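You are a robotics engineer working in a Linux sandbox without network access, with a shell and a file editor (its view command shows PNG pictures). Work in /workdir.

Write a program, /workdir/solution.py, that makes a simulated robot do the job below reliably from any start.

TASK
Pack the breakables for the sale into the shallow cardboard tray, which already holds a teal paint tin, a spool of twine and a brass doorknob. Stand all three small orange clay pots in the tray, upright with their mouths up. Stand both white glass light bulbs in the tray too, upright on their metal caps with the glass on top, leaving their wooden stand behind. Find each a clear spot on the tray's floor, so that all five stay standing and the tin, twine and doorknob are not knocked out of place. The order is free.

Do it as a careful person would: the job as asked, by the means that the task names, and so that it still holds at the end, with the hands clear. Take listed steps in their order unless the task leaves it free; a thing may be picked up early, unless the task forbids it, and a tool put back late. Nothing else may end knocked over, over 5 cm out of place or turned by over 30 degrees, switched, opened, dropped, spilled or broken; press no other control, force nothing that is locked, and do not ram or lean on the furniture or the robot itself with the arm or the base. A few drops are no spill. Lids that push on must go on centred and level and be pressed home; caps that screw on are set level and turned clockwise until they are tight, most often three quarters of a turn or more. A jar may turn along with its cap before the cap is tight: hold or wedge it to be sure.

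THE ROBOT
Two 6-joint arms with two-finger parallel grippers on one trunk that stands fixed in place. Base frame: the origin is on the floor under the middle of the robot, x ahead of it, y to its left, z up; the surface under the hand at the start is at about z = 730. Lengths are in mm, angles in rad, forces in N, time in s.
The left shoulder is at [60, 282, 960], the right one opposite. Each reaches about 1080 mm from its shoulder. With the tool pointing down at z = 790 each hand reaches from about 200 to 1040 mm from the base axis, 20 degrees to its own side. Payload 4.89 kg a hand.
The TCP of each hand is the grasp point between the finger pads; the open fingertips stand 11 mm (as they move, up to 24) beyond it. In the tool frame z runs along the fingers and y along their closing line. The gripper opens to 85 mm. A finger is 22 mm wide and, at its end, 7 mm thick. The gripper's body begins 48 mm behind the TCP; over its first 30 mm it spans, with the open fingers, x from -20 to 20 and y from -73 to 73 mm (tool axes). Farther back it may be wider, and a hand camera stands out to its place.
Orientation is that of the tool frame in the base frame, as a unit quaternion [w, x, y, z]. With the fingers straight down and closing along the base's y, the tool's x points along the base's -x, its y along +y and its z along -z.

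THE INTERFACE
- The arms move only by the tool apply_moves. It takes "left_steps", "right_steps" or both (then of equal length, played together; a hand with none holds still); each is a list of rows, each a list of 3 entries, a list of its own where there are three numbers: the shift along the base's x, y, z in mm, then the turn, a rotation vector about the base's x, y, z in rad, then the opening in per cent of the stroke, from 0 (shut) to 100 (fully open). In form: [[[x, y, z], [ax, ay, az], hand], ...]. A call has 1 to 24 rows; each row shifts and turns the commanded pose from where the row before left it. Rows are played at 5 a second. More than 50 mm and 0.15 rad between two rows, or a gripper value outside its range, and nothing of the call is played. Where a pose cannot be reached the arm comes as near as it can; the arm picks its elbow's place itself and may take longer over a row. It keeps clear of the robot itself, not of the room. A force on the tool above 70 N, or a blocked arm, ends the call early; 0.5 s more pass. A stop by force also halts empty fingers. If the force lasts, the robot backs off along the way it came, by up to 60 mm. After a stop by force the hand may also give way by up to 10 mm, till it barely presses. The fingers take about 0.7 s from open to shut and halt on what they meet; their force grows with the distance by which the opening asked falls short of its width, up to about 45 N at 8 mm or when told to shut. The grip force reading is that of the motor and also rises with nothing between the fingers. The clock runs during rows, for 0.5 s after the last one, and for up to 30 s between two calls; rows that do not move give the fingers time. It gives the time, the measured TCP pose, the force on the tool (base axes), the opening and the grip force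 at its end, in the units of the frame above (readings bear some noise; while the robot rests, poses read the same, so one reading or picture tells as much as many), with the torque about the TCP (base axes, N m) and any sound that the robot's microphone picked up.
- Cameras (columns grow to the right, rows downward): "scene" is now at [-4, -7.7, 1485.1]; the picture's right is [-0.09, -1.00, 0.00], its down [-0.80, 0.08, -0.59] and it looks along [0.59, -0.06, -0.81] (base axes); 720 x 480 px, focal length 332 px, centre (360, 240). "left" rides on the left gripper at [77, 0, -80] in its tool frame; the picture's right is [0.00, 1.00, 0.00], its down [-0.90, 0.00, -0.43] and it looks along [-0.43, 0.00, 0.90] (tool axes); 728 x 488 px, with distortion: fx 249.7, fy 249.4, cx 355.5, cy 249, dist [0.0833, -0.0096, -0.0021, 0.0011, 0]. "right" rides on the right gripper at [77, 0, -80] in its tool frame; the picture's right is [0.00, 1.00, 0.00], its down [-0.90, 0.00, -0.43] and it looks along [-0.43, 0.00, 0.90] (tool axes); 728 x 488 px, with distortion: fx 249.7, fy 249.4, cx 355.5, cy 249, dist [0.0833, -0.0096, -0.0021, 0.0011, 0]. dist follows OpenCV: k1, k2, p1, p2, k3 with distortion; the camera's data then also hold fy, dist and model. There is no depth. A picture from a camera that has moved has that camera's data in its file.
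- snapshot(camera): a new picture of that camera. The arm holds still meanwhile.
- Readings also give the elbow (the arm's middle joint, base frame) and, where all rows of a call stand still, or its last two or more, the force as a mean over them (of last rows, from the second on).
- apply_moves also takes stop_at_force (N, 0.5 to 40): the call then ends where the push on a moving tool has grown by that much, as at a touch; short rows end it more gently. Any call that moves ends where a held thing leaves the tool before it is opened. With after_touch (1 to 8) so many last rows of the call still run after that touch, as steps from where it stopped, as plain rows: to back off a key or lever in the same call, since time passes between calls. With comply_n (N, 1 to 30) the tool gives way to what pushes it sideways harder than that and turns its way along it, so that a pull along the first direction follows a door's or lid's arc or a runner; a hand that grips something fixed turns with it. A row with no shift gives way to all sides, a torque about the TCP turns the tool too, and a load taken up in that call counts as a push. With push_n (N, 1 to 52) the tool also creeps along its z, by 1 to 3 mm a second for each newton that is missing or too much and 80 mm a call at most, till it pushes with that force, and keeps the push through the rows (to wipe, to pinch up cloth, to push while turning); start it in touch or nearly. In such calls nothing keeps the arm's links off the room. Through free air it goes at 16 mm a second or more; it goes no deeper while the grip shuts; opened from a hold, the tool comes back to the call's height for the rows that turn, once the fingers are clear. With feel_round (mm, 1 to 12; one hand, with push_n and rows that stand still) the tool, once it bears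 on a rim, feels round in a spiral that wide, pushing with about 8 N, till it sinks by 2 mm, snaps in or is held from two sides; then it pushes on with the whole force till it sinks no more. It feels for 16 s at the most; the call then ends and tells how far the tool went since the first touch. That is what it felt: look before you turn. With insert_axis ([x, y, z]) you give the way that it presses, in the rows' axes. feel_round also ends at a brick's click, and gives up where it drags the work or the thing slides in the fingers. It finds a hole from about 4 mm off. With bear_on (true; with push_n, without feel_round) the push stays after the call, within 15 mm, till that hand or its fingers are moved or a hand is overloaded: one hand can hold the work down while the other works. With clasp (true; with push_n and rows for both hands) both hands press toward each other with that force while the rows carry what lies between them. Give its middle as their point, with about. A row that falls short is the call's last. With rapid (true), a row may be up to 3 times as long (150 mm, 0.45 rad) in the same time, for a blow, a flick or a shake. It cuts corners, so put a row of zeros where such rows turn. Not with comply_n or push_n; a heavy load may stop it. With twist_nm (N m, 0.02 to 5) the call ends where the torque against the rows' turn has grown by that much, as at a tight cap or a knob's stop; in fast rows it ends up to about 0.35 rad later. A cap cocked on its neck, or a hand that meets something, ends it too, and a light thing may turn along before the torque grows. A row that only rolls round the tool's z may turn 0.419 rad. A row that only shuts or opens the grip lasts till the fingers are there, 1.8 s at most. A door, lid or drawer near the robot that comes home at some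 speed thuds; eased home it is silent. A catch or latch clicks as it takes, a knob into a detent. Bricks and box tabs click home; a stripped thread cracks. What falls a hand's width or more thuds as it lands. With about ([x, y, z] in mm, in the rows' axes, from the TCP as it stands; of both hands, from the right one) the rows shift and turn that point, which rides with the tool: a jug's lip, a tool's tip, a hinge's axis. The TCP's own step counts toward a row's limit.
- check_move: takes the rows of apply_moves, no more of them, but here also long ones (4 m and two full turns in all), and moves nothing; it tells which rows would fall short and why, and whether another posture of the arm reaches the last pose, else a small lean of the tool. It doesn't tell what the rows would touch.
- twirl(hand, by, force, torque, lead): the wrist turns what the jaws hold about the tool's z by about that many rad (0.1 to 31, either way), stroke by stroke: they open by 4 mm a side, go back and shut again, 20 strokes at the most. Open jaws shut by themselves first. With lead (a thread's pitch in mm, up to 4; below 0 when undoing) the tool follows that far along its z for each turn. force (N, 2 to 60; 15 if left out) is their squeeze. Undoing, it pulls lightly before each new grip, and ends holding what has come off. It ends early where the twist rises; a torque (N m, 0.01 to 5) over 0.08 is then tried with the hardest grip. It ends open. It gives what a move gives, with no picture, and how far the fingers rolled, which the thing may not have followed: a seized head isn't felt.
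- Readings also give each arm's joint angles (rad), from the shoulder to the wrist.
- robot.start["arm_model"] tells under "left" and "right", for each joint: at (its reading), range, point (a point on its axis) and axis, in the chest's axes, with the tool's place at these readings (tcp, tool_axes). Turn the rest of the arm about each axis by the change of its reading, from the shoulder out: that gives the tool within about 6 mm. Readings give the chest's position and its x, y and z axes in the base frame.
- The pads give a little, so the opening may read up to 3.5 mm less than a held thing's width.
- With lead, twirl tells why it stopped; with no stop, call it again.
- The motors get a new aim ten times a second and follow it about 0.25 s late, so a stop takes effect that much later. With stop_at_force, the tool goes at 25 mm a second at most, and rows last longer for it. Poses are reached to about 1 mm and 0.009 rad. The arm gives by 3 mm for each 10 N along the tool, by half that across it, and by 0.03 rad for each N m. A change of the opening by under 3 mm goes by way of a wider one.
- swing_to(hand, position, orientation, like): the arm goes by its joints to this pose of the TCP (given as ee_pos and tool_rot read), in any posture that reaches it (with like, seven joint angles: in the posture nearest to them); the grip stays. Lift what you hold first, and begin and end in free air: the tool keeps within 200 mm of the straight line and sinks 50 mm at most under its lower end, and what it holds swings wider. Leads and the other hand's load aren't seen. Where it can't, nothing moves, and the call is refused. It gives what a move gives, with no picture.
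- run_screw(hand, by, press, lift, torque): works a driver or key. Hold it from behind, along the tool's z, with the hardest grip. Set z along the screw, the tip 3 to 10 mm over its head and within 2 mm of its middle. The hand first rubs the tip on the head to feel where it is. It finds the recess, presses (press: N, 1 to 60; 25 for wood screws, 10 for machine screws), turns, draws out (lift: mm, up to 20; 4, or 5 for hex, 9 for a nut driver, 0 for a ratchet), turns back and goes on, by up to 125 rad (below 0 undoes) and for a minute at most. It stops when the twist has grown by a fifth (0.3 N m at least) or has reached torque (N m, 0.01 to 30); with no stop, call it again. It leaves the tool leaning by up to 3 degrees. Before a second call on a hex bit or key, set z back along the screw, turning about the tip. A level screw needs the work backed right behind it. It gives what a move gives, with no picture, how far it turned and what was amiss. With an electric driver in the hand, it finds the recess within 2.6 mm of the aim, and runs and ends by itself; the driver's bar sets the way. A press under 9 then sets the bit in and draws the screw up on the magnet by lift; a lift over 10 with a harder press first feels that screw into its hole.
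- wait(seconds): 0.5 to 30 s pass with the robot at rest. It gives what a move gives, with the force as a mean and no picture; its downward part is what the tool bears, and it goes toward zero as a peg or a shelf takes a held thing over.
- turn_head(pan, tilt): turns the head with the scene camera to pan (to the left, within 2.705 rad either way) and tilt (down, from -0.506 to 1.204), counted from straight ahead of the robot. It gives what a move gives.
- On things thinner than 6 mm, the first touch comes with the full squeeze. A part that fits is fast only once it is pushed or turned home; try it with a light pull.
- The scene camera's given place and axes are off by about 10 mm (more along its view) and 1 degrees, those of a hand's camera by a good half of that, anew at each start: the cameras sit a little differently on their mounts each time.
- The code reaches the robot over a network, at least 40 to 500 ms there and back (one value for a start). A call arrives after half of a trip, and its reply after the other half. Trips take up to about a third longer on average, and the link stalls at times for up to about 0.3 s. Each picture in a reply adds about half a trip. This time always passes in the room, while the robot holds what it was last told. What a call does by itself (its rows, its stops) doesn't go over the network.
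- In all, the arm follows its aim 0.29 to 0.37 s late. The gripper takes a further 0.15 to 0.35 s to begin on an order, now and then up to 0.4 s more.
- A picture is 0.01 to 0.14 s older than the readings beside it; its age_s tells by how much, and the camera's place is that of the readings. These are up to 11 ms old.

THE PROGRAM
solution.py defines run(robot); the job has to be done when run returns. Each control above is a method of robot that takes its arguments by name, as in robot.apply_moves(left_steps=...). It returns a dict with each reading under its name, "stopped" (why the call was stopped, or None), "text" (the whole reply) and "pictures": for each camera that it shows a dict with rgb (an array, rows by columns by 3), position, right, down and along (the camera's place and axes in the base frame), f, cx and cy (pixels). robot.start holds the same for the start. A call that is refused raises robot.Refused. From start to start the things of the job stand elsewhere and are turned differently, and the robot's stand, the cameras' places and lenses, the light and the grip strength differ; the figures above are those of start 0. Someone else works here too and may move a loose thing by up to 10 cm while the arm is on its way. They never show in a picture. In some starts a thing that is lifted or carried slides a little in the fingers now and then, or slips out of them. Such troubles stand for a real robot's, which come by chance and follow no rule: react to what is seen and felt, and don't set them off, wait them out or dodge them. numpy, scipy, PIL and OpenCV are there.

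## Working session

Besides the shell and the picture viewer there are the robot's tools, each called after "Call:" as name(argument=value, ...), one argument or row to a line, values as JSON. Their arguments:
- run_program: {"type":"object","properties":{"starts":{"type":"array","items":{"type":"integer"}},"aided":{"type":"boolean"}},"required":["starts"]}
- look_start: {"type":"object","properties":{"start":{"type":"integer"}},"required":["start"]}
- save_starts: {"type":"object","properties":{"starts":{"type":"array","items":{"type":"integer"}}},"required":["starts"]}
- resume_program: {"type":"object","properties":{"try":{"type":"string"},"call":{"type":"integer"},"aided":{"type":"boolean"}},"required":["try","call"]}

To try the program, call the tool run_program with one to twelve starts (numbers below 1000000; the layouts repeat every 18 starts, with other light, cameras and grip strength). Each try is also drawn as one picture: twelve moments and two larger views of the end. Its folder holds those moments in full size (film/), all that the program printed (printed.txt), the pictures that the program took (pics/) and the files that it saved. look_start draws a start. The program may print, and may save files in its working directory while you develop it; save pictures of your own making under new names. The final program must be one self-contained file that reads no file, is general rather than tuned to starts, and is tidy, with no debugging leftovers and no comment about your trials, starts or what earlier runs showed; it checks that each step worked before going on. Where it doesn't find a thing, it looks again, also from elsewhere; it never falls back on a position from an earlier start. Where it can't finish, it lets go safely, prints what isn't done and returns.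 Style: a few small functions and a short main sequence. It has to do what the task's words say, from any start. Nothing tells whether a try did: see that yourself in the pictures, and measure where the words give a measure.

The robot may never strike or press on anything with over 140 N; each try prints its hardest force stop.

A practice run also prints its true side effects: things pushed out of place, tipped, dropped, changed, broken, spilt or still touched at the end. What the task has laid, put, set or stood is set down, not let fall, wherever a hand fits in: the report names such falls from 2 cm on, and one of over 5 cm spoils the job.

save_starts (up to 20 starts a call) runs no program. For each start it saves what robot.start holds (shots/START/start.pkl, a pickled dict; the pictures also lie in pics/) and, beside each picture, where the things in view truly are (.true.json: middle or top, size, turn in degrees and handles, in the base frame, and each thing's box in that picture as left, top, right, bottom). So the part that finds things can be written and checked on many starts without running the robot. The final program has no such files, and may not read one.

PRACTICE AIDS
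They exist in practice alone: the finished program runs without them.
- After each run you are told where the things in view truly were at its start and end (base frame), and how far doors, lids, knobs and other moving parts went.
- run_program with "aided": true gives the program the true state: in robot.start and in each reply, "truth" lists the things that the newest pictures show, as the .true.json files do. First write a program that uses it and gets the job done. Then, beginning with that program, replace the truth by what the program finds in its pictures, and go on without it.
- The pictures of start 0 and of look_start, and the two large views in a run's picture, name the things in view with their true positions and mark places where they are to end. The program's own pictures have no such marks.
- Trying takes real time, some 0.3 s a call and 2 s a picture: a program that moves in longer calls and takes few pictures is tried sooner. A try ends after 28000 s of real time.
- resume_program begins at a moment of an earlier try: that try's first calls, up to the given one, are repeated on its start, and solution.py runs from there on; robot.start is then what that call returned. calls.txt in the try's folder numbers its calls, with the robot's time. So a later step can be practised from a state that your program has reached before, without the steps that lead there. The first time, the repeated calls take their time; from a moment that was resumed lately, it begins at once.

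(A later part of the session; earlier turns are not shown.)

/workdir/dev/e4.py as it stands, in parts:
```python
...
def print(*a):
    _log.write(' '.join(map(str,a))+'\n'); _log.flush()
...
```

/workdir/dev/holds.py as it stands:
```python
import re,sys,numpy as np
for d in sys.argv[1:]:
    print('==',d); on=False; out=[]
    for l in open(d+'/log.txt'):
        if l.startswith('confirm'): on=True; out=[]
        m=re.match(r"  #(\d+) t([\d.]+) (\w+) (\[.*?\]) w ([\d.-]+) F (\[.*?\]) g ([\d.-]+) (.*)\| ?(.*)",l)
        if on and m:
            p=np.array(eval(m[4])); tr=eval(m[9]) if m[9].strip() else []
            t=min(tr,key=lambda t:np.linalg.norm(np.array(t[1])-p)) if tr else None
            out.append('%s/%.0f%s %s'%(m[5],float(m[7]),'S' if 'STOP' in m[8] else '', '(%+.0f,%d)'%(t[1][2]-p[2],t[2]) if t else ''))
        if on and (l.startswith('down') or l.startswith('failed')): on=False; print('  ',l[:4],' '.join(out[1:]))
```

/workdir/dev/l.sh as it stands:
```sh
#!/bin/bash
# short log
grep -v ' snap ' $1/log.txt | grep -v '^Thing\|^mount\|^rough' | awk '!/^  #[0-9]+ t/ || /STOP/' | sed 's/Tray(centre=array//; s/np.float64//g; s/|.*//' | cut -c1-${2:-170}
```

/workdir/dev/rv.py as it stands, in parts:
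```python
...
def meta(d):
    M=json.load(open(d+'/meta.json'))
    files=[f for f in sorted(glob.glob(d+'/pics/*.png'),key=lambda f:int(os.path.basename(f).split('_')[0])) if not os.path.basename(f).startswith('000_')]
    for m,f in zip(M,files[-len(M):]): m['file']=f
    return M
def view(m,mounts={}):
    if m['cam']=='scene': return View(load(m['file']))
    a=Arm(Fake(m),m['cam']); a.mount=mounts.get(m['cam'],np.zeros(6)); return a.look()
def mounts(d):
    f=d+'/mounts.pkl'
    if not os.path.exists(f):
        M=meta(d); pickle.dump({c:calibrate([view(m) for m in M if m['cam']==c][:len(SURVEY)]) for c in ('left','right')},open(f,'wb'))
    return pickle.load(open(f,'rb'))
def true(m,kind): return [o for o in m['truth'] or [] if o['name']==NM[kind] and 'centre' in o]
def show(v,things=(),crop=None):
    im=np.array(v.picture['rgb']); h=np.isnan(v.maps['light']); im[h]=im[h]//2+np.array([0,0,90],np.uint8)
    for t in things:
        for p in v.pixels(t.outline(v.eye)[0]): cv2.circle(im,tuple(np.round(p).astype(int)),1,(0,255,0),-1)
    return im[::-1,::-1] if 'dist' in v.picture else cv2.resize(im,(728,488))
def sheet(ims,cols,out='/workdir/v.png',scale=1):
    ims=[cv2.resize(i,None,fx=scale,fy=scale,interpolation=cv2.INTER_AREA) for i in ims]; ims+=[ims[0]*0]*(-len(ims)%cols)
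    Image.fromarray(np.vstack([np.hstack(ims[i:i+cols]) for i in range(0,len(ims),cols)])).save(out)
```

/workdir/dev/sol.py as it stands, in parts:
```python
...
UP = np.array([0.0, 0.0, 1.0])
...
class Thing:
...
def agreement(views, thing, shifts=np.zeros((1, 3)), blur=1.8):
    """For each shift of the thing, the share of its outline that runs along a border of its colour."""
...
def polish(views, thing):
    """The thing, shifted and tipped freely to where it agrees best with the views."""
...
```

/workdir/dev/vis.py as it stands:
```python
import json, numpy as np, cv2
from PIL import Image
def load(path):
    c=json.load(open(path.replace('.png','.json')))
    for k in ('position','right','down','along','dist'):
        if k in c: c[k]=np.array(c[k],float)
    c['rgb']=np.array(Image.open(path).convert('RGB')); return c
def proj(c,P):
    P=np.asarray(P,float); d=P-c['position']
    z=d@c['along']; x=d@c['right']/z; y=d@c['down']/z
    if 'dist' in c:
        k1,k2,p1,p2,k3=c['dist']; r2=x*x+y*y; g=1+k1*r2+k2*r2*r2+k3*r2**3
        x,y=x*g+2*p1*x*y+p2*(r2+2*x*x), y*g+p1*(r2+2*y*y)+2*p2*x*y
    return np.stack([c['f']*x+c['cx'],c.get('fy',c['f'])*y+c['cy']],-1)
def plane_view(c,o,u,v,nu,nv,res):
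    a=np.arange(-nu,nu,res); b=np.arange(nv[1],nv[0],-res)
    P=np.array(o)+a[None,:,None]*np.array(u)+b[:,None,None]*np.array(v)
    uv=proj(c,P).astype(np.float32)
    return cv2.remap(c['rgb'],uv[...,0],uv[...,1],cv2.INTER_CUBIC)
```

```bash
cd /workdir; python3 dev/holds.py runs/012_start{26,32,30}; for s in 26 32 30; do echo == $s; dev/l.sh runs/012_start$s 170 | grep -v '^update bulb\|^layout\|^tray'; done
```

```text
== runs/012_start26
   down 76.4/28 (-23,0) 76.4/29 (-22,0) 76.4/29 (-23,0) 76.0/29 (-22,1) 76.0/29 (-22,1) 76.0/29 (-22,1) 76.0/29S (-22,1)
   down 76.5/29 (-26,0) 76.5/29 (-26,0) 76.5/29 (-26,0) 74.9/29 (-25,3) 74.9/29 (-25,3) 74.9/29 (-25,2) 73.7/29S (-24,5)
   down 73.6/29 (-24,0) 73.6/29 (-23,0) 73.6/29 (-23,0) 73.4/28 (-26,4) 73.4/30 (-26,4) 73.4/28 (-25,3) 73.4/29S (-26,3)
   down 59.0/24 (-24,0) 59.0/23 (-24,0) 59.0/23 (-24,1) 59.0/23 (-24,0) 59.0/23 (-24,0) 59.0/23 (-24,0) 59.0/23 (-24,0) 59.0/23S (-24,0)
   down 59.3/23 (-23,1) 59.3/24 (-23,1) 59.3/24 (-23,1) 59.3/24 (-23,1) 59.3/23 (-23,1) 59.3/23 (-24,1) 58.5/28S (-23,1)
== runs/012_start32
   fail 
   down 77.3/21 (-21,0) 77.3/21 (-20,0) 77.3/21 (-20,0) 77.3/20 (-21,1) 77.3/20 (-21,1) 77.3/21 (-21,0) 77.3/21S (-21,0)
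   fail 85.0/0 (-142,0) 62.1/0 (-142,0) 85.3/0 (-142,0) 85.3/0 (-188,0)
   fail 85.3/0 (-142,0) 62.5/0 (-140,0) 85.3/0 (-140,0) 85.3/0 (-187,0)
   down 76.7/21 (-24,0) 76.7/21 (-23,0) 76.7/21 (-23,0) 76.7/21 (-23,1) 76.7/21 (-23,1) 76.7/21 (-23,0) 76.7/20S (-24,0)
   down 76.2/22 (-23,0) 76.2/21 (-23,0) 76.2/20 (-23,0) 76.2/21 (-23,1) 76.2/21 (-23,1) 76.2/21 (-23,1) 76.2/21S (-23,1)
   down 59.4/18 (-23,1) 59.4/17 (-24,1) 59.4/17 (-23,1) 59.4/18 (-24,0) 59.4/18 (-24,0) 59.4/16 (-23,1) 59.4/18 (-23,1) 59.4/17S (-23,1)
   down 59.3/17 (-22,3) 59.3/17 (-22,3) 57.8/20 (-23,3) 57.8/20 (-23,3) 57.8/21 (-23,3) 57.8/20 (-23,3) 57.8/20S (-23,3)
== runs/012_start30
   fail 
   down 77.2/27 (-22,0) 77.2/27 (-22,0) 77.2/27 (-21,0) 77.2/27 (-22,1) 77.2/27 (-22,1) 75.7/27 (-22,1) 75.7/27S (-21,1)
   fail 62.0/0 (-81,0) 85.0/0 (-81,0) 85.0/0 (-126,0) 85.0/0 (-174,0)
   fail 62.2/0 (-73,0) 85.2/0 (-73,0) 85.2/0 (-118,0) 85.2/0 (-173,0)
   down 77.6/26 (-25,0) 77.6/27 (-25,0) 77.6/27 (-25,0) 77.6/26 (-25,1) 77.6/27 (-25,1) 77.6/27 (-24,0) 77.6/27S (-25,0)
   down 73.2/26 (-23,0) 73.2/27 (-23,0) 73.2/27 (-23,0) 73.2/27 (-23,0) 73.2/27 (-23,0) 73.2/27 (-23,0) 73.2/28S (-23,0)
   down 59.1/22 (-22,1) 59.1/22 (-23,1) 59.1/22 (-22,1) 59.1/22 (-22,1) 59.1/22 (-22,1) 59.1/21 (-22,1) 59.1/21 (-22,1) 59.1/22S (-22,2)
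   down 59.2/22 (-24,2) 59.2/22 (-24,2) 59.2/22 (-24,2) 59.2/21 (-24,3) 59.2/22 (-24,3) 59.2/22 (-24,3) 59.2/22S (-24,3)
== 26
update pot 0.95 [408. 389. 730.] 0.94 [480. 520. 730.] 0.93 [ 527. -375.  730.] 0.91 [480. 522. 730.] 0.11 [ 712. -397.  730.] 0.10 [885. 337. 730.] 0.10 [ 650. -353.  73
update pot 
update pot 0.04 [ 803. -252.  730.]
plan right -14.614009311006214 (0, 0, 58) [ 526.75 -375.    788.  ] [463.85 -58.94 792.  ] [  0. -35.   0.] [-30. -35.   0.]
confirm 0.8960236310958862 [-2.   0.5  0. ]
  #55 t78.0 right [466.0, -57.8, 791.6] w 76.0 F [-0.4, 0.2, -0.4] g 29.0 STOP stopped in row 7 (right hand): the force on the tool changed  
down [ 2.15  1.14 -0.4 ] 76.0
update pot 0.91 [469. -59. 734.]
  #69 check left hand would fall short: row 2, 3 (row 2: the arm would meet the robot's body; short by 152.0 mm and 0.017 rad; another posture of the arm reaches the last
  #70 check left hand would fall short: row 2, 3 (row 2: the arm would meet the robot's body; short by 150.0 mm and 0.0 rad; another posture of the arm reaches the last p
  #71 check left hand would fall short: row 2, 3 (row 2: the arm would meet the robot's body; short by 152.0 mm and 0.0 rad; another posture of the arm reaches the last p
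  #72 check left hand would fall short: row 2, 3 (row 2: the arm would meet the robot's body; short by 138.0 mm and 0.0 rad; another posture of the arm reaches the last p
  #73 check left hand would fall short: row 2, 3 (row 2: the arm would meet the robot's body; short by 138.0 mm and 0.0 rad; another posture of the arm reaches the last p
  #74 check left hand would fall short: row 2, 3 (row 2: the arm would meet the robot's body; short by 152.0 mm and 0.017 rad; another posture of the arm reaches the last
  #75 check left hand would fall short: row 2, 3 (row 2: the arm would meet the robot's body; short by 150.0 mm and 0.0 rad; another posture of the arm reaches the last p
  #76 check left hand would fall short: row 2, 3, 4, 5 (row 2: the arm would meet the robot's body; short by 152.0 mm and 0.0 rad; another posture of the arm reaches the 
  #77 check left hand would fall short: row 2, 3 (row 2: the arm would meet the robot's body; short by 138.0 mm and 0.0 rad; another posture of the arm reaches the last p
  #78 check left hand would fall short: row 2, 3 (row 2: the arm would meet the robot's body; short by 138.0 mm and 0.0 rad; another posture of the arm reaches the last p
  #79 check left hand would fall short: row 1, 2, 3, 4, 5 (row 1: the arm would meet the robot's body; short by 25.0 mm and 0.157 rad; another posture of the arm reaches 
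  #80 check left hand would fall short: row 1, 2, 3, 4, 5 (row 1: the arm would meet the robot's body; short by 24.0 mm and 0.157 rad; another posture of the arm reaches 
  #81 check left hand would fall short: row 1, 2, 3, 4, 5 (row 1: the arm would meet the robot's body; short by 23.0 mm and 0.157 rad; another posture of the arm reaches 
  #82 check left hand would fall short: row 1, 2, 3, 4, 5 (row 1: the arm would meet the robot's body; short by 19.0 mm and 0.14 rad; another posture of the arm reaches t
  #83 check left hand would fall short: row 1, 2, 3, 4, 5 (row 1: the arm would meet the robot's body; short by 18.0 mm and 0.122 rad; another posture of the arm reaches 
plan right -15.578537667712183 (0, 0, 58) [407.75 388.75 788.  ] [437.53 122.11 792.  ] [ 60. -35.   0.] [-50. -35.  -0.]
confirm 0.865912675857544 [-3.   0.5  0. ]
  #99 t129.8 right [437.3, 121.8, 795.1] w 73.7 F [-0.8, 0.1, 0.1] g 28.8 STOP stopped in row 7 (right hand): the force on the tool changed  
down [-0.23 -0.31  3.1 ] 73.7
update pot 0.91 [470. -59. 734.] 0.91 [470. -59. 734.] 0.84 [436. 115. 734.]
plan left -9.912757347987316 (0, 0, 58) [480.  520.5 788. ] [412.62  20.34 792.  ] [  0. -35.   0.] [ 10. -35.   0.]
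confirm 0.9255213737487793 [-1.  1.  0.]
  #126 t173.4 left [412.6, 20.2, 796.6] w 73.4 F [-0.6, -0.1, 0.8] g 29.0 STOP stopped in row 6 (left hand): the force on the tool changed   
down [-0.02 -0.14  4.6 ] 73.4
update pot 0.92 [470. -59. 734.] 0.91 [470. -59. 734.] 0.90 [413.  16. 734.] 0.85 [438. 114. 734.] 0.84 [438. 114. 734.] 0.84 [438. 114. 734.]
plan left -15.23278750037307 (0, 0, 73) [898.  119.5 811. ] [536.71 121.3  807.  ] [-40. -32.   0.] [-30. -32.  -0.]
confirm 0.8066166639328003 [0.5 1.5 0. ]
  #152 t215.2 left [535.4, 121.1, 808.9] w 59.0 F [0.3, -0.1, 1.2] g 23.3 STOP stopped in row 7 (left hand): the force on the tool changed   
down [-1.31 -0.2   1.9 ] 59.0
update pot 0.92 [470. -59. 734.] 0.92 [413.  16. 734.] 0.92 [413.  16. 734.] 0.92 [470. -59. 734.] 0.80 [438. 115. 734.] 0.80 [438. 115. 734.] 0.79 [438. 114. 734.]
plan left -17.638826379795884 (0, 0, 73) [899.25  39.75 811.  ] [531.62  26.15 807.  ] [-20. -32.   0.] [  0. -32.   0.]
confirm 0.9353907108306885 [ 1.  -0.5  0. ]
  #177 t257.1 left [531.8, 26.1, 808.1] w 58.5 F [-0.1, 0.2, 0.7] g 28.4 STOP stopped in row 7 (left hand): the force on the tool changed   
down [ 0.18 -0.05  1.1 ] 58.5
update pot 0.90 [413.  16. 734.] 0.90 [413.  16. 734.] 0.88 [471. -59. 734.] 0.88 [470. -59. 734.] 0.77 [438. 114. 734.] 0.77 [438. 114. 734.] 0.77 [438. 114. 734.]
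== 32
update pot 0.96 [ 504. -443.  730.] 0.95 [446. 383. 730.] 0.94 [584. 538. 730.] 0.94 [584. 538. 730.] 0.11 [ 695. -322.  730.] 0.09 [ 762. -398.  730.] 0.09 [ 790. -276. 
update pot 0.08 [ 688. -255.  730.]
update pot 0.08 [ 826. -244.  730.]
plan right -13.318068520854176 (0, 0, 58) [ 504.   -442.75  788.  ] [514.73 -60.77 792.  ] [  0. -35.   0.] [-40. -35.  -0.]
confirm 0.0537397637963295 [14.  5.  0.]
failed [ 473.  -446.5  836.1] 85.3
update pot 0.95 [ 442. -520.  730.]
update pot 0.07 [ 688. -235.  730.]
  #64 check right hand would fall short: row 2, 3 (row 2: the arm would meet the robot's body; short by 82.0 mm and 0.0 rad; another posture of the arm reaches the last p
  #65 check right hand would fall short: row 2, 3 (row 2: the arm would meet the robot's body; short by 45.0 mm and 0.0 rad; another posture of the arm reaches the last p
  #66 check right hand would fall short: row 2, 3 (row 2: the arm would meet the robot's body; short by 98.0 mm and 0.0 rad; another posture of the arm reaches the last p
plan right -14.270313998581468 (0, 0, 58) [ 441.75 -520.    788.  ] [514.68 -60.78 792.  ] [ 20. -35.  -0.] [-30. -35.   0.]
confirm 0.9451314210891724 [-1.  -0.5  0. ]
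  #80 t109.1 right [511.9, -58.8, 789.9] w 77.3 F [1.2, -0.1, -1.2] g 20.6 STOP stopped in row 10 (right hand): the force on the tool change  
down [-2.78  1.98 -2.1 ] 77.3
update pot 0.85 [512. -62. 734.] 0.08 [ 690. -252.  730.]
  #94 check left hand would fall short: row 2, 3 (row 2: the arm would meet the robot's body; short by 109.0 mm and 0.0 rad; another posture of the arm reaches the last p
  #95 check left hand would fall short: row 2, 3 (row 2: the arm would meet the robot's body; short by 97.0 mm and 0.0 rad; another posture of the arm reaches the last po
  #96 check left hand would fall short: row 2, 3 (row 2: the arm would meet the robot's body; short by 105.0 mm and 0.0 rad; another posture of the arm reaches the last p
  #97 check left hand would fall short: row 2, 3 (row 2: the arm would meet the robot's body; short by 109.0 mm and 0.0 rad; another posture of the arm reaches the last p
  #98 check left hand would fall short: row 2, 3 (row 2: the arm would meet the robot's body; short by 97.0 mm and 0.0 rad; another posture of the arm reaches the last po
  #99 check left hand would fall short: row 2, 3 (row 2: the arm would meet the robot's body; short by 105.0 mm and 0.0 rad; another posture of the arm reaches the last p
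plan left -12.943975727483839 (0, 0, 58) [446.25 382.75 788.  ] [490.63 120.86 792.  ] [ 20. -35.  -0.] [-50. -35.  -0.]
confirm 0.9566588997840881 [-1.  0.  0.]
failed [382.7 359.6 952.7] 85.3
update pot 0.95 [446. 383. 730.]
update pot 0.91 [512. -60. 734.] 0.91 [512. -60. 734.]
  #126 check left hand would fall short: row 2, 3 (row 2: the arm would meet the robot's body; short by 103.0 mm and 0.0 rad; another posture of the arm reaches the last 
  #127 check left hand would fall short: row 2, 3 (row 2: the arm would meet the robot's body; short by 90.0 mm and 0.0 rad; another posture of the arm reaches the last p
  #128 check left hand would fall short: row 2, 3 (row 2: the arm would meet the robot's body; short by 101.0 mm and 0.0 rad; another posture of the arm reaches the last 
  #129 check left hand would fall short: row 2, 3 (row 2: the arm would meet the robot's body; short by 103.0 mm and 0.0 rad; another posture of the arm reaches the last 
  #130 check left hand would fall short: row 2, 3 (row 2: the arm would meet the robot's body; short by 90.0 mm and 0.0 rad; another posture of the arm reaches the last p
  #131 check left hand would fall short: row 2, 3 (row 2: the arm would meet the robot's body; short by 101.0 mm and 0.0 rad; another posture of the arm reaches the last 
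plan left -12.864492526674304 (0, 0, 58) [445.7  382.85 788.  ] [490.88 121.94 792.  ] [ 20. -35.  -0.] [-50. -35.  -0.]
confirm 0.9549548625946045 [-1.  -0.5  0. ]
failed [383.6 360.2 951.7] 85.3
update pot 0.94 [446. 383. 730.]
update pot 0.90 [512. -60. 734.] 0.89 [512. -60. 734.]
  #158 check left hand would fall short: row 2, 3 (row 2: the arm would meet the robot's body; short by 111.0 mm and 0.0 rad; another posture of the arm reaches the last 
  #159 check left hand would fall short: row 2, 3 (row 2: the arm would meet the robot's body; short by 99.0 mm and 0.0 rad; another posture of the arm reaches the last p
  #160 check left hand would fall short: row 2, 3 (row 2: the arm would meet the robot's body; short by 108.0 mm and 0.0 rad; another posture of the arm reaches the last 
  #161 check left hand would fall short: row 2, 3 (row 2: the arm would meet the robot's body; short by 111.0 mm and 0.0 rad; another posture of the arm reaches the last 
  #162 check left hand would fall short: row 2, 3 (row 2: the arm would meet the robot's body; short by 99.0 mm and 0.0 rad; another posture of the arm reaches the last p
  #163 check left hand would fall short: row 2, 3 (row 2: the arm would meet the robot's body; short by 108.0 mm and 0.0 rad; another posture of the arm reaches the last 
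  #164 check left hand would fall short: row 3, 4 (row 3: the arm would meet the robot's body; short by 121.0 mm and 0.0 rad; another posture of the arm reaches the last 
  #165 check left hand would fall short: row 2, 3 (row 2: the arm would meet the robot's body; short by 92.0 mm and 0.0 rad; another posture of the arm reaches the last p
  #166 check left hand would fall short: row 3 (row 3: the arm would meet the robot's body; short by 121.0 mm and 0.0 rad; another posture of the arm reaches the last pos
  #167 check left hand would fall short: row 2, 3 (row 2: the arm would meet the robot's body; short by 92.0 mm and 0.0 rad; another posture of the arm reaches the last p
  #168 check left hand would fall short: row 1, 2, 3, 4 (row 1: the arm would meet the robot's body; short by 35.0 mm and 0.07 rad; another posture of the arm reaches the
  #169 check left hand would fall short: row 1, 2, 3, 4 (row 1: the arm would meet the robot's body; short by 25.0 mm and 0.052 rad; another posture of the arm reaches th
  #170 check left hand would fall short: row 1, 2, 3, 4 (row 1: the arm would meet the robot's body; short by 39.0 mm and 0.087 rad; another posture of the arm reaches th
  #171 check left hand would fall short: row 1, 2, 3, 4, 5 (row 1: the arm would meet the robot's body; short by 8.0 mm and 0.017 rad; another posture of the arm reaches 
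  #172 check left hand would fall short: row 1, 2, 3, 4 (row 1: the arm would meet the robot's body; short by 34.0 mm and 0.07 rad; another posture of the arm reaches the
plan right -15.206239688509267 (0, 0, 58) [445.6 382.7 788. ] [490.88 121.94 792.  ] [ 60. -35.   0.] [-50. -35.  -0.]
confirm 0.872791051864624 [ 1.5 -1.5  0. ]
  #188 t219.9 right [489.2, 122.0, 792.8] w 76.7 F [-0.3, -0.2, 1.6] g 20.5 STOP stopped in row 8 (right hand): the force on the tool changed  
down [-1.68  0.06  0.8 ] 76.7
update pot 0.87 [513. -61. 734.] 0.87 [512. -62. 734.] 0.78 [490. 121. 734.] 0.07 [ 687. -241.  730.]
plan left -9.476075449823128 (0, 0, 58) [583.75 538.25 788.  ] [464.77  25.48 792.  ] [  0. -35.   0.] [ 10. -35.   0.]
confirm 0.9490146636962891 [0. 1. 0.]
  #215 t261.5 left [465.3, 28.1, 792.7] w 76.2 F [0.1, -0.3, 0.8] g 20.6 STOP stopped in row 8 (left hand): the force on the tool changed   
down [0.53 2.62 0.7 ] 76.2
update pot 0.87 [512. -60. 734.] 0.87 [511. -60. 734.] 0.84 [467.  27. 734.] 0.76 [490. 122. 734.] 0.76 [490. 123. 734.] 0.75 [490. 122. 734.]
plan left -15.966322936846012 (0, 0, 73) [949.5 118.  811. ] [587.42 104.28 807.  ] [-40. -32.   0.] [  0. -32.   0.]
confirm 0.7406009435653687 [-1.5  3.5  0. ]
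  #241 t303.3 left [586.8, 104.6, 808.3] w 59.4 F [0.2, -1.3, -0.7] g 16.9 STOP stopped in row 7 (left hand): the force on the tool changed   
< truncated lines 137-163 >
...[-30. -35.   0.]
confirm 0.08262587350512308 [-10.5 -14.    0. ]
failed [ 352.8 -381.   837.6] 85.3
update pot 0.93 [ 413. -498.  730.] 0.07 [ 405. -242.  734.]
update pot 
  #83 check right hand would fall short: row 2, 3 (row 2: the arm would meet the robot's body; short by 132.0 mm and 0.0 rad; another posture of the arm reaches the last 
  #84 check right hand would fall short: row 2, 3 (row 2: the arm would meet the robot's body; short by 110.0 mm and 0.0 rad; another posture of the arm reaches the last 
  #85 check right hand would fall short: row 2, 3 (row 2: the arm would meet the robot's body; short by 143.0 mm and 0.0 rad; another posture of the arm reaches the last 
  #86 check right hand would fall short: row 2, 3 (row 2: the arm would meet the robot's body; short by 77.0 mm and 0.0 rad; another posture of the arm reaches the last p
  #87 check right hand would fall short: row 2, 3 (row 2: the arm would meet the robot's body; short by 143.0 mm and 0.0 rad; another posture of the arm reaches the last 
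  #88 check right hand would fall short: row 2, 3 (row 2: the arm would meet the robot's body; short by 132.0 mm and 0.0 rad; another posture of the arm reaches the last 
  #89 check right hand would fall short: row 2, 3 (row 2: the arm would meet the robot's body; short by 110.0 mm and 0.0 rad; another posture of the arm reaches the last 
  #90 check right hand would fall short: row 2, 3 (row 2: the arm would meet the robot's body; short by 143.0 mm and 0.0 rad; another posture of the arm reaches the last 
  #91 check right hand would fall short: row 2, 3 (row 2: the arm would meet the robot's body; short by 77.0 mm and 0.0 rad; another posture of the arm reaches the last p
  #92 check right hand would fall short: row 2, 3 (row 2: the arm would meet the robot's body; short by 143.0 mm and 0.0 rad; another posture of the arm reaches the last 
  #93 check right hand would fall short: row 1, 2, 3, 4, 5 (row 1: the arm would meet the robot's body; short by 15.0 mm and 0.122 rad; another posture of the arm reaches
  #94 check right hand would fall short: row 1, 2, 3, 4, 5 (row 1: the arm would meet the robot's body; short by 15.0 mm and 0.122 rad; another posture of the arm reaches
  #95 check right hand would fall short: row 1, 2, 3, 4, 5 (row 1: the arm would meet the robot's body; short by 8.0 mm and 0.07 rad; another posture of the arm reaches t
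  #96 check right hand would fall short: row 1, 2, 3, 4, 5 (row 1: the arm would meet the robot's body; short by 18.0 mm and 0.14 rad; another posture of the arm reaches 
  #97 check right hand would fall short: row 1, 2, 3, 4, 5 (row 1: the arm would meet the robot's body; short by 8.0 mm and 0.07 rad; another posture of the arm reaches t
plan left -16.52551929752804 (0, 0, 58) [ 413.05 -497.5   788.  ] [ 463.81 -160.12  792.  ] [-70. -35.   0.] [-30. -35.   0.]
confirm 0.9585659503936768 [-0.5  1.5  0. ]
  #113 t113.8 left [462.7, -161.8, 791.3] w 75.7 F [0.7, 0.0, 0.3] g 26.8 STOP stopped in row 7 (left hand): the force on the tool changed   
down [-1.11 -1.68 -0.7 ] 75.7
update pot 0.89 [ 465. -166.  734.]
  #125 check left hand would fall short: row 2, 3 (row 2: the arm would meet the robot's body; short by 150.0 mm and 0.0 rad; another posture of the arm reaches the last 
  #126 check left hand would fall short: row 2, 3 (row 2: the arm would meet the robot's body; short by 121.0 mm and 0.0 rad; another posture of the arm reaches the last 
  #127 check left hand would fall short: row 1, 2, 3 (row 1: the arm would meet the robot's body; short by 8.0 mm and 0.017 rad; another posture of the arm reaches the la
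  #128 check left hand would fall short: row 2, 3 (row 2: the arm would meet the robot's body; short by 83.0 mm and 0.0 rad; another posture of the arm reaches the last p
  #129 check left hand would fall short: row 1, 2, 3 (row 1: the arm would meet the robot's body; short by 11.0 mm and 0.017 rad; another posture of the arm reaches the l
  #130 check left hand would fall short: row 2, 3 (row 2: the arm would meet the robot's body; short by 150.0 mm and 0.0 rad; another posture of the arm reaches the last 
  #131 check left hand would fall short: row 2, 3 (row 2: the arm would meet the robot's body; short by 121.0 mm and 0.0 rad; another posture of the arm reaches the last 
  #132 check left hand would fall short: row 1, 2, 3 (row 1: the arm would meet the robot's body; short by 8.0 mm and 0.017 rad; another posture of the arm reaches the la
  #133 check left hand would fall short: row 2, 3 (row 2: the arm would meet the robot's body; short by 83.0 mm and 0.0 rad; another posture of the arm reaches the last p
  #134 check left hand would fall short: row 1, 2, 3 (row 1: the arm would meet the robot's body; short by 11.0 mm and 0.017 rad; another posture of the arm reaches the l
  #135 check left hand would fall short: row 1, 2, 3, 4 (row 1: the arm would meet the robot's body; short by 36.0 mm and 0.07 rad; another posture of the arm reaches the
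  #136 check left hand would fall short: row 1, 2, 3, 4 (row 1: the arm would meet the robot's body; short by 19.0 mm and 0.035 rad; another posture of the arm reaches th
  #137 check left hand would fall short: row 1, 2, 3, 4 (row 1: the arm would meet the robot's body; short by 48.0 mm and 0.105 rad; another posture of the arm reaches th
  #138 check left hand would fall short: row 2, 3 (row 2: the arm would meet the robot's body; short by 146.0 mm and 0.0 rad; another posture of the arm reaches the last 
  #139 check left hand would fall short: row 1, 2, 3, 4 (row 1: the arm would meet the robot's body; short by 56.0 mm and 0.122 rad; another posture of the arm reaches th
  #142 check right hand would fall short: row 2, 3 (row 2: the arm would meet the other arm; short by 82.0 mm and 0.0 rad; another posture of the arm reaches the last pos
  #143 check right hand would fall short: row 2, 3 (row 2: the arm would meet the other arm; short by 52.0 mm and 0.0 rad; another posture of the arm reaches the last pos
  #144 check right hand would fall short: row 2, 3 (row 2: the arm would meet the other arm; short by 94.0 mm and 0.0 rad; another posture of the arm reaches the last pos
plan right -13.297615488020746 (0, 0, 58) [364.75 272.25 788.  ] [436.53  20.25 792.  ] [ 20. -35.  -0.] [-50. -35.  -0.]
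confirm 0.9597148299217224 [-2.  -1.5  0. ]
failed [305.5 251.2 939.4] 85.0
update pot 0.96 [363. 271. 730.]
update pot 0.92 [ 463. -167.  734.] 0.91 [ 463. -168.  734.]
  #173 check left hand would fall short: row 2, 3 (row 2: the arm would meet the robot's body; short by 149.0 mm and 0.0 rad; another posture of the arm reaches the last 
  #174 check left hand would fall short: row 2, 3 (row 2: the arm would meet the robot's body; short by 122.0 mm and 0.0 rad; another posture of the arm reaches the last 
  #175 check left hand would fall short: row 1, 2, 3 (row 1: the arm would meet the robot's body; short by 10.0 mm and 0.017 rad; another posture of the arm reaches the l
  #176 check left hand would fall short: row 2, 3 (row 2: the arm would meet the robot's body; short by 87.0 mm and 0.0 rad; another posture of the arm reaches the last p
  #177 check left hand would fall short: row 1, 2, 3 (row 1: the arm would meet the robot's body; short by 12.0 mm and 0.035 rad; another posture of the arm reaches the l
  #178 check left hand would fall short: row 2, 3 (row 2: the arm would meet the robot's body; short by 149.0 mm and 0.0 rad; another posture of the arm reaches the last 
  #179 check left hand would fall short: row 2, 3 (row 2: the arm would meet the robot's body; short by 122.0 mm and 0.0 rad; another posture of the arm reaches the last 
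  #180 check left hand would fall short: row 1, 2, 3 (row 1: the arm would meet the robot's body; short by 10.0 mm and 0.017 rad; another posture of the arm reaches the l
  #181 check left hand would fall short: row 2, 3 (row 2: the arm would meet the robot's body; short by 87.0 mm and 0.0 rad; another posture of the arm reaches the last p
  #182 check left hand would fall short: row 1, 2, 3 (row 1: the arm would meet the robot's body; short by 12.0 mm and 0.035 rad; another posture of the arm reaches the l
  #183 check left hand would fall short: row 1, 2, 3, 4 (row 1: the arm would meet the robot's body; short by 56.0 mm and 0.192 rad; another posture of the arm reaches th
  #184 check left hand would fall short: row 1, 2, 3, 4 (row 1: the arm would meet the robot's body; short by 44.0 mm and 0.157 rad; another posture of the arm reaches th
  #185 check left hand would fall short: row 1, 2, 3, 4 (row 1: the arm would meet the robot's body; short by 59.0 mm and 0.192 rad; another posture of the arm reaches th
  #186 check left hand would fall short: row 2, 3 (row 2: the arm would meet the robot's body; short by 146.0 mm and 0.0 rad; another posture of the arm reaches the last 
  #187 check left hand would fall short: row 1, 2, 3, 4 (row 1: the arm would meet the robot's body; short by 58.0 mm and 0.209 rad; another posture of the arm reaches th
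  #190 check right hand would fall short: row 2, 3 (row 2: the arm would meet the other arm; short by 90.0 mm and 0.0 rad; another posture of the arm reaches the last pos
  #191 check right hand would fall short: row 2, 3 (row 2: the arm would meet the other arm; short by 62.0 mm and 0.0 rad; another posture of the arm reaches the last pos
  #192 check right hand would fall short: row 2, 3 (row 2: the arm would meet the other arm; short by 99.0 mm and 0.0 rad; another posture of the arm reaches the last pos
plan right -13.297615488020746 (0, 0, 58) [363.25 270.95 788.  ] [436.11  18.48 792.  ] [ 20. -35.  -0.] [-50. -35.  -0.]
confirm 0.9607043266296387 [-0.5  0.   0. ]
failed [308.6 251.  938. ] 85.2
update pot 0.96 [363. 271. 730.]
update pot 0.91 [ 463. -168.  734.] 0.90 [ 464. -168.  734.]
  #221 check left hand would fall short: row 2, 3 (row 2: the arm would meet the robot's body; short by 151.0 mm and 0.0 rad; another posture of the arm reaches the last 
  #222 check left hand would fall short: row 2, 3 (row 2: the arm would meet the robot's body; short by 124.0 mm and 0.0 rad; another posture of the arm reaches the last 
  #223 check left hand would fall short: row 1, 2, 3 (row 1: the arm would meet the robot's body; short by 12.0 mm and 0.035 rad; another posture of the arm reaches the l
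  #224 check left hand would fall short: row 2, 3 (row 2: the arm would meet the robot's body; short by 87.0 mm and 0.0 rad; another posture of the arm reaches the last p
  #225 check left hand would fall short: row 1, 2, 3 (row 1: the arm would meet the robot's body; short by 13.0 mm and 0.035 rad; another posture of the arm reaches the l
  #226 check left hand would fall short: row 2, 3 (row 2: the arm would meet the robot's body; short by 151.0 mm and 0.0 rad; another posture of the arm reaches the last 
  #227 check left hand would fall short: row 2, 3 (row 2: the arm would meet the robot's body; short by 124.0 mm and 0.0 rad; another posture of the arm reaches the last 
  #228 check left hand would fall short: row 1, 2, 3 (row 1: the arm would meet the robot's body; short by 12.0 mm and 0.035 rad; another posture of the arm reaches the l
  #229 check left hand would fall short: row 2, 3 (row 2: the arm would meet the robot's body; short by 87.0 mm and 0.0 rad; another posture of the arm reaches the last p
  #230 check left hand would fall short: row 1, 2, 3, 4 (row 1: the arm would meet the robot's body; short by 13.0 mm and 0.035 rad; another posture of the arm reaches th
  #231 check left hand would fall short: row 1, 2, 3, 4 (row 1: the arm would meet the robot's body; short by 56.0 mm and 0.192 rad; another posture of the arm reaches th
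  #232 check left hand would fall short: row 1, 2, 3, 4 (row 1: the arm would meet the robot's body; short by 46.0 mm and 0.157 rad; another posture of the arm reaches th
  #233 check left hand would fall short: row 1, 2, 3, 4 (row 1: the arm would meet the robot's body; short by 60.0 mm and 0.209 rad; another posture of the arm reaches th
  #234 check left hand would fall short: row 2, 3 (row 2: the arm would meet the robot's body; short by 147.0 mm and 0.0 rad; another posture of the arm reaches the last 
  #235 check left hand would fall short: row 1, 2, 3, 4 (row 1: the arm would meet the robot's body; short by 58.0 mm and 0.209 rad; another posture of the arm reaches th
  #238 check right hand would fall short: row 2, 3 (row 2: the arm would meet the other arm; short by 82.0 mm and 0.0 rad; another posture of the arm reaches the last pos
  #239 check right hand would fall short: row 2, 3 (row 2: the arm would meet the other arm; short by 52.0 mm and 0.0 rad; another posture of the arm reaches the last pos
  #240 check right hand would fall short: row 2, 3 (row 2: the arm would meet the other arm; short by 93.0 mm and 0.0 rad; another posture of the arm reaches the last pos
plan right -13.297615488020746 (0, 0, 58) [363.35 271.   788.  ] [434.42  18.25 792.  ] [ 20. -35.  -0.] [-50. -35.  -0.]
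confirm 0.9588249325752258 [-1.  0.  0.]
  #254 t231.9 right [434.2, 18.2, 793.9] w 77.6 F [-0.6, -0.1, 0.4] g 27.0 STOP stopped in row 6 (right hand): the force on the tool changed  
down [-0.22 -0.05  1.9 ] 77.6
update pot 0.92 [435.  14. 734.] 0.92 [ 464. -168.  734.] 0.91 [ 463. -168.  734.]
plan left -10.136545767667648 (0, 0, 58) [590.5  466.75 788.  ] [413.14 -82.5  792.  ] [  0. -35.   0.] [ 10. -35.   0.]
confirm 0.8963651657104492 [-1.  1.  0.]
  #281 t271.6 left [412.9, -82.5, 792.2] w 73.2 F [0.1, 0.1, 0.2] g 27.7 STOP stopped in row 10 (left hand): the force on the tool changed  
down [-0.24 -0.    0.2 ] 73.2
update pot 0.87 [414. -83. 734.] 0.86 [436.  16. 734.] 0.86 [436.  16. 734.] 0.86 [436.  16. 734.] 0.85 [ 464. -166.  734.] 0.84 [ 464. -166.  734.] 0.08 [ 640. -339.  73
plan left -16.429355598668224 (0, 0, 73) [899.    18.75 811.  ] [535.81   3.67 807.  ] [-40. -32.   0.] [  0. -32.   0.]
confirm 0.8208096623420715 [3. 0. 0.]
  #307 t310.3 left [535.5, 4.5, 807.1] w 59.1 F [-0.4, 0.1, -0.1] g 22.2 STOP stopped in row 9 (left hand): the force on the tool changed   
down [-0.31  0.83  0.1 ] 59.1
update pot 0.86 [414. -83. 734.] 0.86 [414. -83. 734.] 0.84 [ 465. -166.  734.] 0.83 [ 464. -166.  734.] 0.81 [436.  16. 734.] 0.81 [436.  16. 734.] 0.81 [436.  16. 734.]
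plan right -17.561082504970656 (0, 0, 73) [897.75 -61.75 811.  ] [534.09 -89.87 807.  ] [ 20. -32.  -0.] [  0. -32.   0.]
confirm 0.7775648832321167 [ 1.  -0.5  0. ]
  #334 t352.7 right [535.8, -90.5, 808.8] w 59.2 F [-0.1, 0.6, 1.1] g 21.8 STOP stopped in row 7 (right hand): the force on the tool changed  
down [ 1.71 -0.63  1.8 ] 59.2
update pot 0.91 [413. -84. 734.] 0.90 [413. -84. 734.] 0.89 [ 463. -167.  734.] 0.89 [ 464. -167.  734.] 0.87 [434.  14. 734.] 0.87 [435.  14. 734.] 0.87 [435.  14. 734.]
```

```bash
cd /workdir; grep -A9 -m2 '^plan left' runs/012_start32/log.txt | head -11 | sed 's/|.*//' | cut -c1-200; grep -A9 'plan right -13.297' runs/012_start30/log.txt | head -9 | sed 's/|.*//' | cut -c1-200; python3 - <<'E'
import pickle
s=pickle.load(open('/workdir/shots/0/start.pkl','rb'))
import pprint; pprint.pprint(s['arm_model']['left'],width=200)
E
```

```text
plan left -12.943975727483839 (0, 0, 58) [446.25 382.75 788.  ] [490.63 120.86 792.  ] [ 20. -35.  -0.] [-50. -35.  -0.]
  #101 t130.3 left [413.6, 369.4, 939.6] w 85.0 F [0.2, 0.5, -0.7] g 0.0   
  #102 t131.2 left [413.2, 370.4, 907.9] w 85.0 F [1.3, -0.1, 0.4] g 0.1   
  #103 t132.4 left [413.5, 370.3, 907.9] w 85.0 F [-0.4, 0.5, -1.1] g 0.1   
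  #104 snap left
confirm 0.9566588997840881 [-1.  0.  0.]
  #105 t133.6 left [413.5, 370.5, 907.2] w 85.0 F [-0.1, 0.1, -0.8] g 0.0   
  #106 t134.5 left [413.5, 370.5, 907.2] w 85.0 F [0.3, -0.4, -0.3] g 0.0   
  #107 t136.1 left [413.5, 370.5, 907.2] w 62.1 F [0.6, 0.2, 0.0] g 0.1   
  #108 t137.7 left [413.5, 370.5, 907.2] w 85.3 F [-0.5, -0.8, -0.2] g 0.1   
--
plan right -13.297615488020746 (0, 0, 58) [364.75 272.25 788.  ] [436.53  20.25 792.  ] [ 20. -35.  -0.] [-50. -35.  -0.]
  #146 t136.7 right [332.3, 259.7, 939.3] w 85.1 F [0.2, 0.9, 0.5] g 0.1   
  #147 t138.0 right [331.7, 261.2, 848.6] w 85.1 F [-0.4, 0.7, -0.6] g 0.0   
  #148 t139.2 right [331.8, 261.2, 848.7] w 85.1 F [0.4, -0.3, 0.7] g 0.2   
  #149 snap right
confirm 0.9597148299217224 [-2.  -1.5  0. ]
  #150 t140.3 right [333.0, 260.9, 846.7] w 85.1 F [0.0, -0.6, -0.1] g 0.1   
  #151 t141.9 right [333.1, 261.0, 845.6] w 62.0 F [0.1, 0.1, -0.4] g 0.0   
  #152 t143.6 right [333.1, 261.0, 845.7] w 85.0 F [0.4, -0.3, 0.3] g 0.2   
{'at': [0.00192, 0.06772, 0.0, 1.80903, 1.8771, 1.57045, 0.00175],
 'axis': [[0.0, 0.0, -1.0], [0.002, 1.0, 0.0], [0.0, 0.0, 0.0], [0.002, 1.0, 0.0], [-0.002, -1.0, 0.0], [1.0, -0.002, 0.0002], [-0.0002, 0.0003, 1.0]],
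 'point': [[60.0, 420.0, 0.0], [59.7, 282.0, 0.0], [59.7, 282.0, 0.0], [88.8, 412.9, 424.0], [462.6, 412.2, 305.9], [462.3, 285.2, 305.9], [562.3, 285.0, 206.0]],
 'range': [[-2.96706, 2.96706], [-1.65806, 1.95477], [0.0, 0.0], [0.03491, 2.86234], [-1.15192, 4.76475], [-2.96706, 2.96706], [-3.05433, 3.05433]],
 'slides': [False, False, False, False, False, False, False],
 'tcp': [562.4, 284.9, 63.9],
 'tool_axes': [[-1.0, 0.0002, -0.0002], [0.0002, 1.0, -0.0003], [0.0002, -0.0003, -1.0]]}
```

```bash
cd /workdir; cat > dev/t_held.py <<'E'
from rv import *
rng=np.random.default_rng(0); ims=[]
for d in sorted(glob.glob('/workdir/runs/012_*'))+sorted(glob.glob('/workdir/runs/011_*')):
    M=meta(d); mo=mounts(d)
    for m in M:
        c=m['cam']
        if c=='scene' or m['read'][c+'_gripper_force']<5: continue
        w=m['read'][c+'_width']; kind='bulb' if 50<w<65 else 'pot'
        p=np.array(m['read'][c+'_ee_pos']); tr=true(m,kind)
        o=min(tr,key=lambda o:np.linalg.norm(np.array(o['centre'])-p)); h={'pot':35.5,'bulb':50}[kind]
        if 'start2' in d and '011' in d and kind=='pot' and w>5: continue
        foot=np.array(o['centre'])-h*UP; foot[2]=p[2]-{'pot':58 if w>60 else 65,'bulb':73}[kind]
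        v=view(m,mo); t0=Thing(kind,foot,UP); s0=agreement([v],t0)[0]; t=polish([v],t0)
        print(d[-11:],kind,w,'s0 %.2f s %.2f'%(s0,t.score),'true tilt',o['tilt'],'est %.1f'%np.degrees(np.arccos(t.axis[2])),'err',t.foot+h*t.axis-o['centre'],'slid %.0f'%(o['centre'][2]-h-foot[2]))
        if kind=='bulb' or w>60: ims.append(show(v,[t])[:,150:580])
sheet(ims[:15],5,scale=0.7)
E
cd dev; time python3 t_held.py
```

```text
012_start26 pot 76.0 s0 0.54 s 0.55 true tilt 1 est 5.5 err [-0.93  0.99  1.14] slid 0
012_start26 pot 74.9 s0 0.03 s 0.43 true tilt 3 est 7.2 err [-1.9   3.11  2.93] slid -2
012_start26 pot 73.4 s0 0.19 s 0.54 true tilt 4 est 5.7 err [ 2.95  0.43 -3.89] slid -3
012_start26 bulb 59.0 s0 0.06 s 0.22 true tilt 0 est 8.5 err [-4.31 -0.63 -4.25] slid -1
012_start26 bulb 59.3 s0 0.44 s 0.48 true tilt 1 est 4.7 err [ 4.24  0.3  -4.1 ] slid -0
012_start30 pot 77.2 s0 0.54 s 0.52 true tilt 1 est 6.8 err [ 2.13  0.62 -0.93] slid 1
012_start30 pot 77.6 s0 0.30 s 0.45 true tilt 1 est 9.0 err [ 2.48 -3.62 -3.14] slid -2
012_start30 pot 73.2 s0 0.50 s 0.43 true tilt 0 est 8.8 err [ 17.36   1.85 -18.35] slid -0
012_start30 bulb 59.1 s0 0.28 s 0.37 true tilt 1 est 3.8 err [-0.44  1.59  0.93] slid 1
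012_start30 bulb 59.2 s0 0.37 s 0.44 true tilt 3 est 2.4 err [ 1.11 -1.18 -1.72] slid -1
012_start32 pot 77.3 s0 0.38 s 0.56 true tilt 1 est 0.9 err [ 1.97 -1.01 -1.46] slid 2
012_start32 pot 76.7 s0 0.48 s 0.50 true tilt 1 est 5.7 err [ 3.58 -0.72 -2.49] slid -0
012_start32 pot 76.2 s0 0.54 s 0.79 true tilt 1 est 3.0 err [ 3.85  1.39 -2.99] slid -0
012_start32 bulb 59.4 s0 0.46 s 0.46 true tilt 0 est 5.3 err [ 4.93  2.06 -1.87] slid -0
012_start32 bulb 57.8 s0 0.36 s 0.53 true tilt 3 est 5.7 err [ 6.98  0.97 -5.11] slid 0
011_start21 bulb 59.1 s0 0.41 s 0.43 true tilt 1 est 3.1 err [ 4.49  1.48 -5.95] slid 1
011_start21 bulb 59.4 s0 0.18 s 0.19 true tilt 0 est 2.1 err [ 7.94 -1.66  1.9 ] slid 0
011_start22 bulb 59.4 s0 0.18 s 0.49 true tilt 1 est 5.6 err [ 2.42  1.01 -3.73] slid -4
011_start22 bulb 59.2 s0 0.16 s 0.36 true tilt 1 est 7.4 err [-3.38 -0.04  3.79] slid 2
011_start23 bulb 59.3 s0 0.41 s 0.47 true tilt 1 est 5.9 err [ 6.55 -0.25 -6.39] slid 1
011_start23 bulb 59.1 s0 0.03 s 0.22 true tilt 2 est 8.2 err [ 0.39 -5.    1.61] slid -3
011_start24 bulb 59.1 s0 0.37 s 0.44 true tilt 1 est 7.5 err [ 0.78 -0.42 -1.09] slid 1
011_start24 bulb 59.2 s0 0.43 s 0.45 true tilt 1 est 2.3 err [ 0.83 -0.55  0.99] slid 1
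011_start25 pot 3.6 s0 0.06 s 0.65 true tilt 3 est 10.0 err [ 2.    3.12 -1.21] slid -16
011_start26 pot 3.6 s0 0.12 s 0.71 true tilt 4 est 8.4 err [ 0.96  1.29 -0.27] slid -11
011_start26 pot 3.7 s0 0.53 s 0.55 true tilt 1 est 5.3 err [ 2.62  1.77 -1.98] slid -0
011_start26 bulb 59.3 s0 0.46 s 0.51 true tilt 1 est 3.5 err [ 4.88 -0.66 -2.63] slid -0
011_start26 bulb 59.1 s0 0.45 s 0.53 true tilt 0 est 2.6 err [ 9.74 -0.32 -8.02] slid 1
011_start27 pot 4.1 s0 0.42 s 0.71 true tilt 1 est 1.1 err [-3.11  0.91  3.42] slid 1
011_start27 bulb 59.2 s0 0.50 s 0.48 true tilt 1 est 3.1 err [11.26  0.5  -7.78] slid 0
011_start27 bulb 58.9 s0 0.09 s 0.20 true tilt 1 est 5.5 err [ 6.29 -3.66  7.33] slid -2
011_start28 bulb 59.2 s0 0.33 s 0.53 true tilt 0 est 3.7 err [ 5.86 -0.39 -6.56] slid -2
011_start28 bulb 59.4 s0 0.27 s 0.45 true tilt 0 est 6.2 err [ 5.47 -1.37 -4.98] slid -1
011_start29 bulb 59.5 s0 0.28 s 0.34 true tilt 0 est 12.6 err [ 1.65  5.81 -3.08] slid -2
011_start29 bulb 59.2 s0 0.29 s 0.33 true tilt 2 est 4.9 err [ 2.01  0.06 -1.56] slid 2
011_start30 pot 3.5 s0 0.24 s 0.72 true tilt 1 est 2.5 err [-2.25 -0.23  0.81] slid -4
011_start30 pot 3.8 s0 0.05 s 0.71 true tilt 5 est 12.7 err [ 2.5   3.71 -4.32] slid -24
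011_start31 pot 7.3 s0 0.70 s 0.68 true tilt 1 est 2.6 err [-1.02  1.65  1.02] slid -1
011_start31 pot 7.9 s0 0.47 s 0.72 true tilt 1 est 4.5 err [ 0.02  1.98 -1.26] slid -4
011_start31 pot 75.1 s0 0.22 s 0.50 true tilt 4 est 5.1 err [ 16.13   0.56 -11.09] slid -4
011_start31 bulb 58.3 s0 0.32 s 0.25 true tilt 1 est 5.3 err [ 4.66 -2.32 -5.9 ] slid -1
011_start31 bulb 59.1 s0 0.23 s 0.36 true tilt 1 est 6.7 err [ 4.84 -0.44 -2.2 ] slid 1
011_start32 pot 4.0 s0 0.60 s 0.69 true tilt 2 est 1.7 err [ 2.14 -3.04 -2.16] slid 2
011_start32 pot 8.4 s0 0.70 s 0.74 true tilt 1 est 5.4 err [ 1.31  2.37 -1.13] slid -1
011_start32 pot 7.4 s0 0.52 s 0.56 true tilt 1 est 4.1 err [0.09 1.95 0.23] slid -1
011_start32 bulb 58.8 s0 0.47 s 0.50 true tilt 0 est 5.6 err [ 1.9   1.01 -0.39] slid -1
011_start32 bulb 58.8 s0 0.16 s 0.51 true tilt 2 est 2.7 err [ 6.02  2.03 -4.44] slid 2
real	0m40.385s
user	0m35.571s
sys	0m5.426s
```

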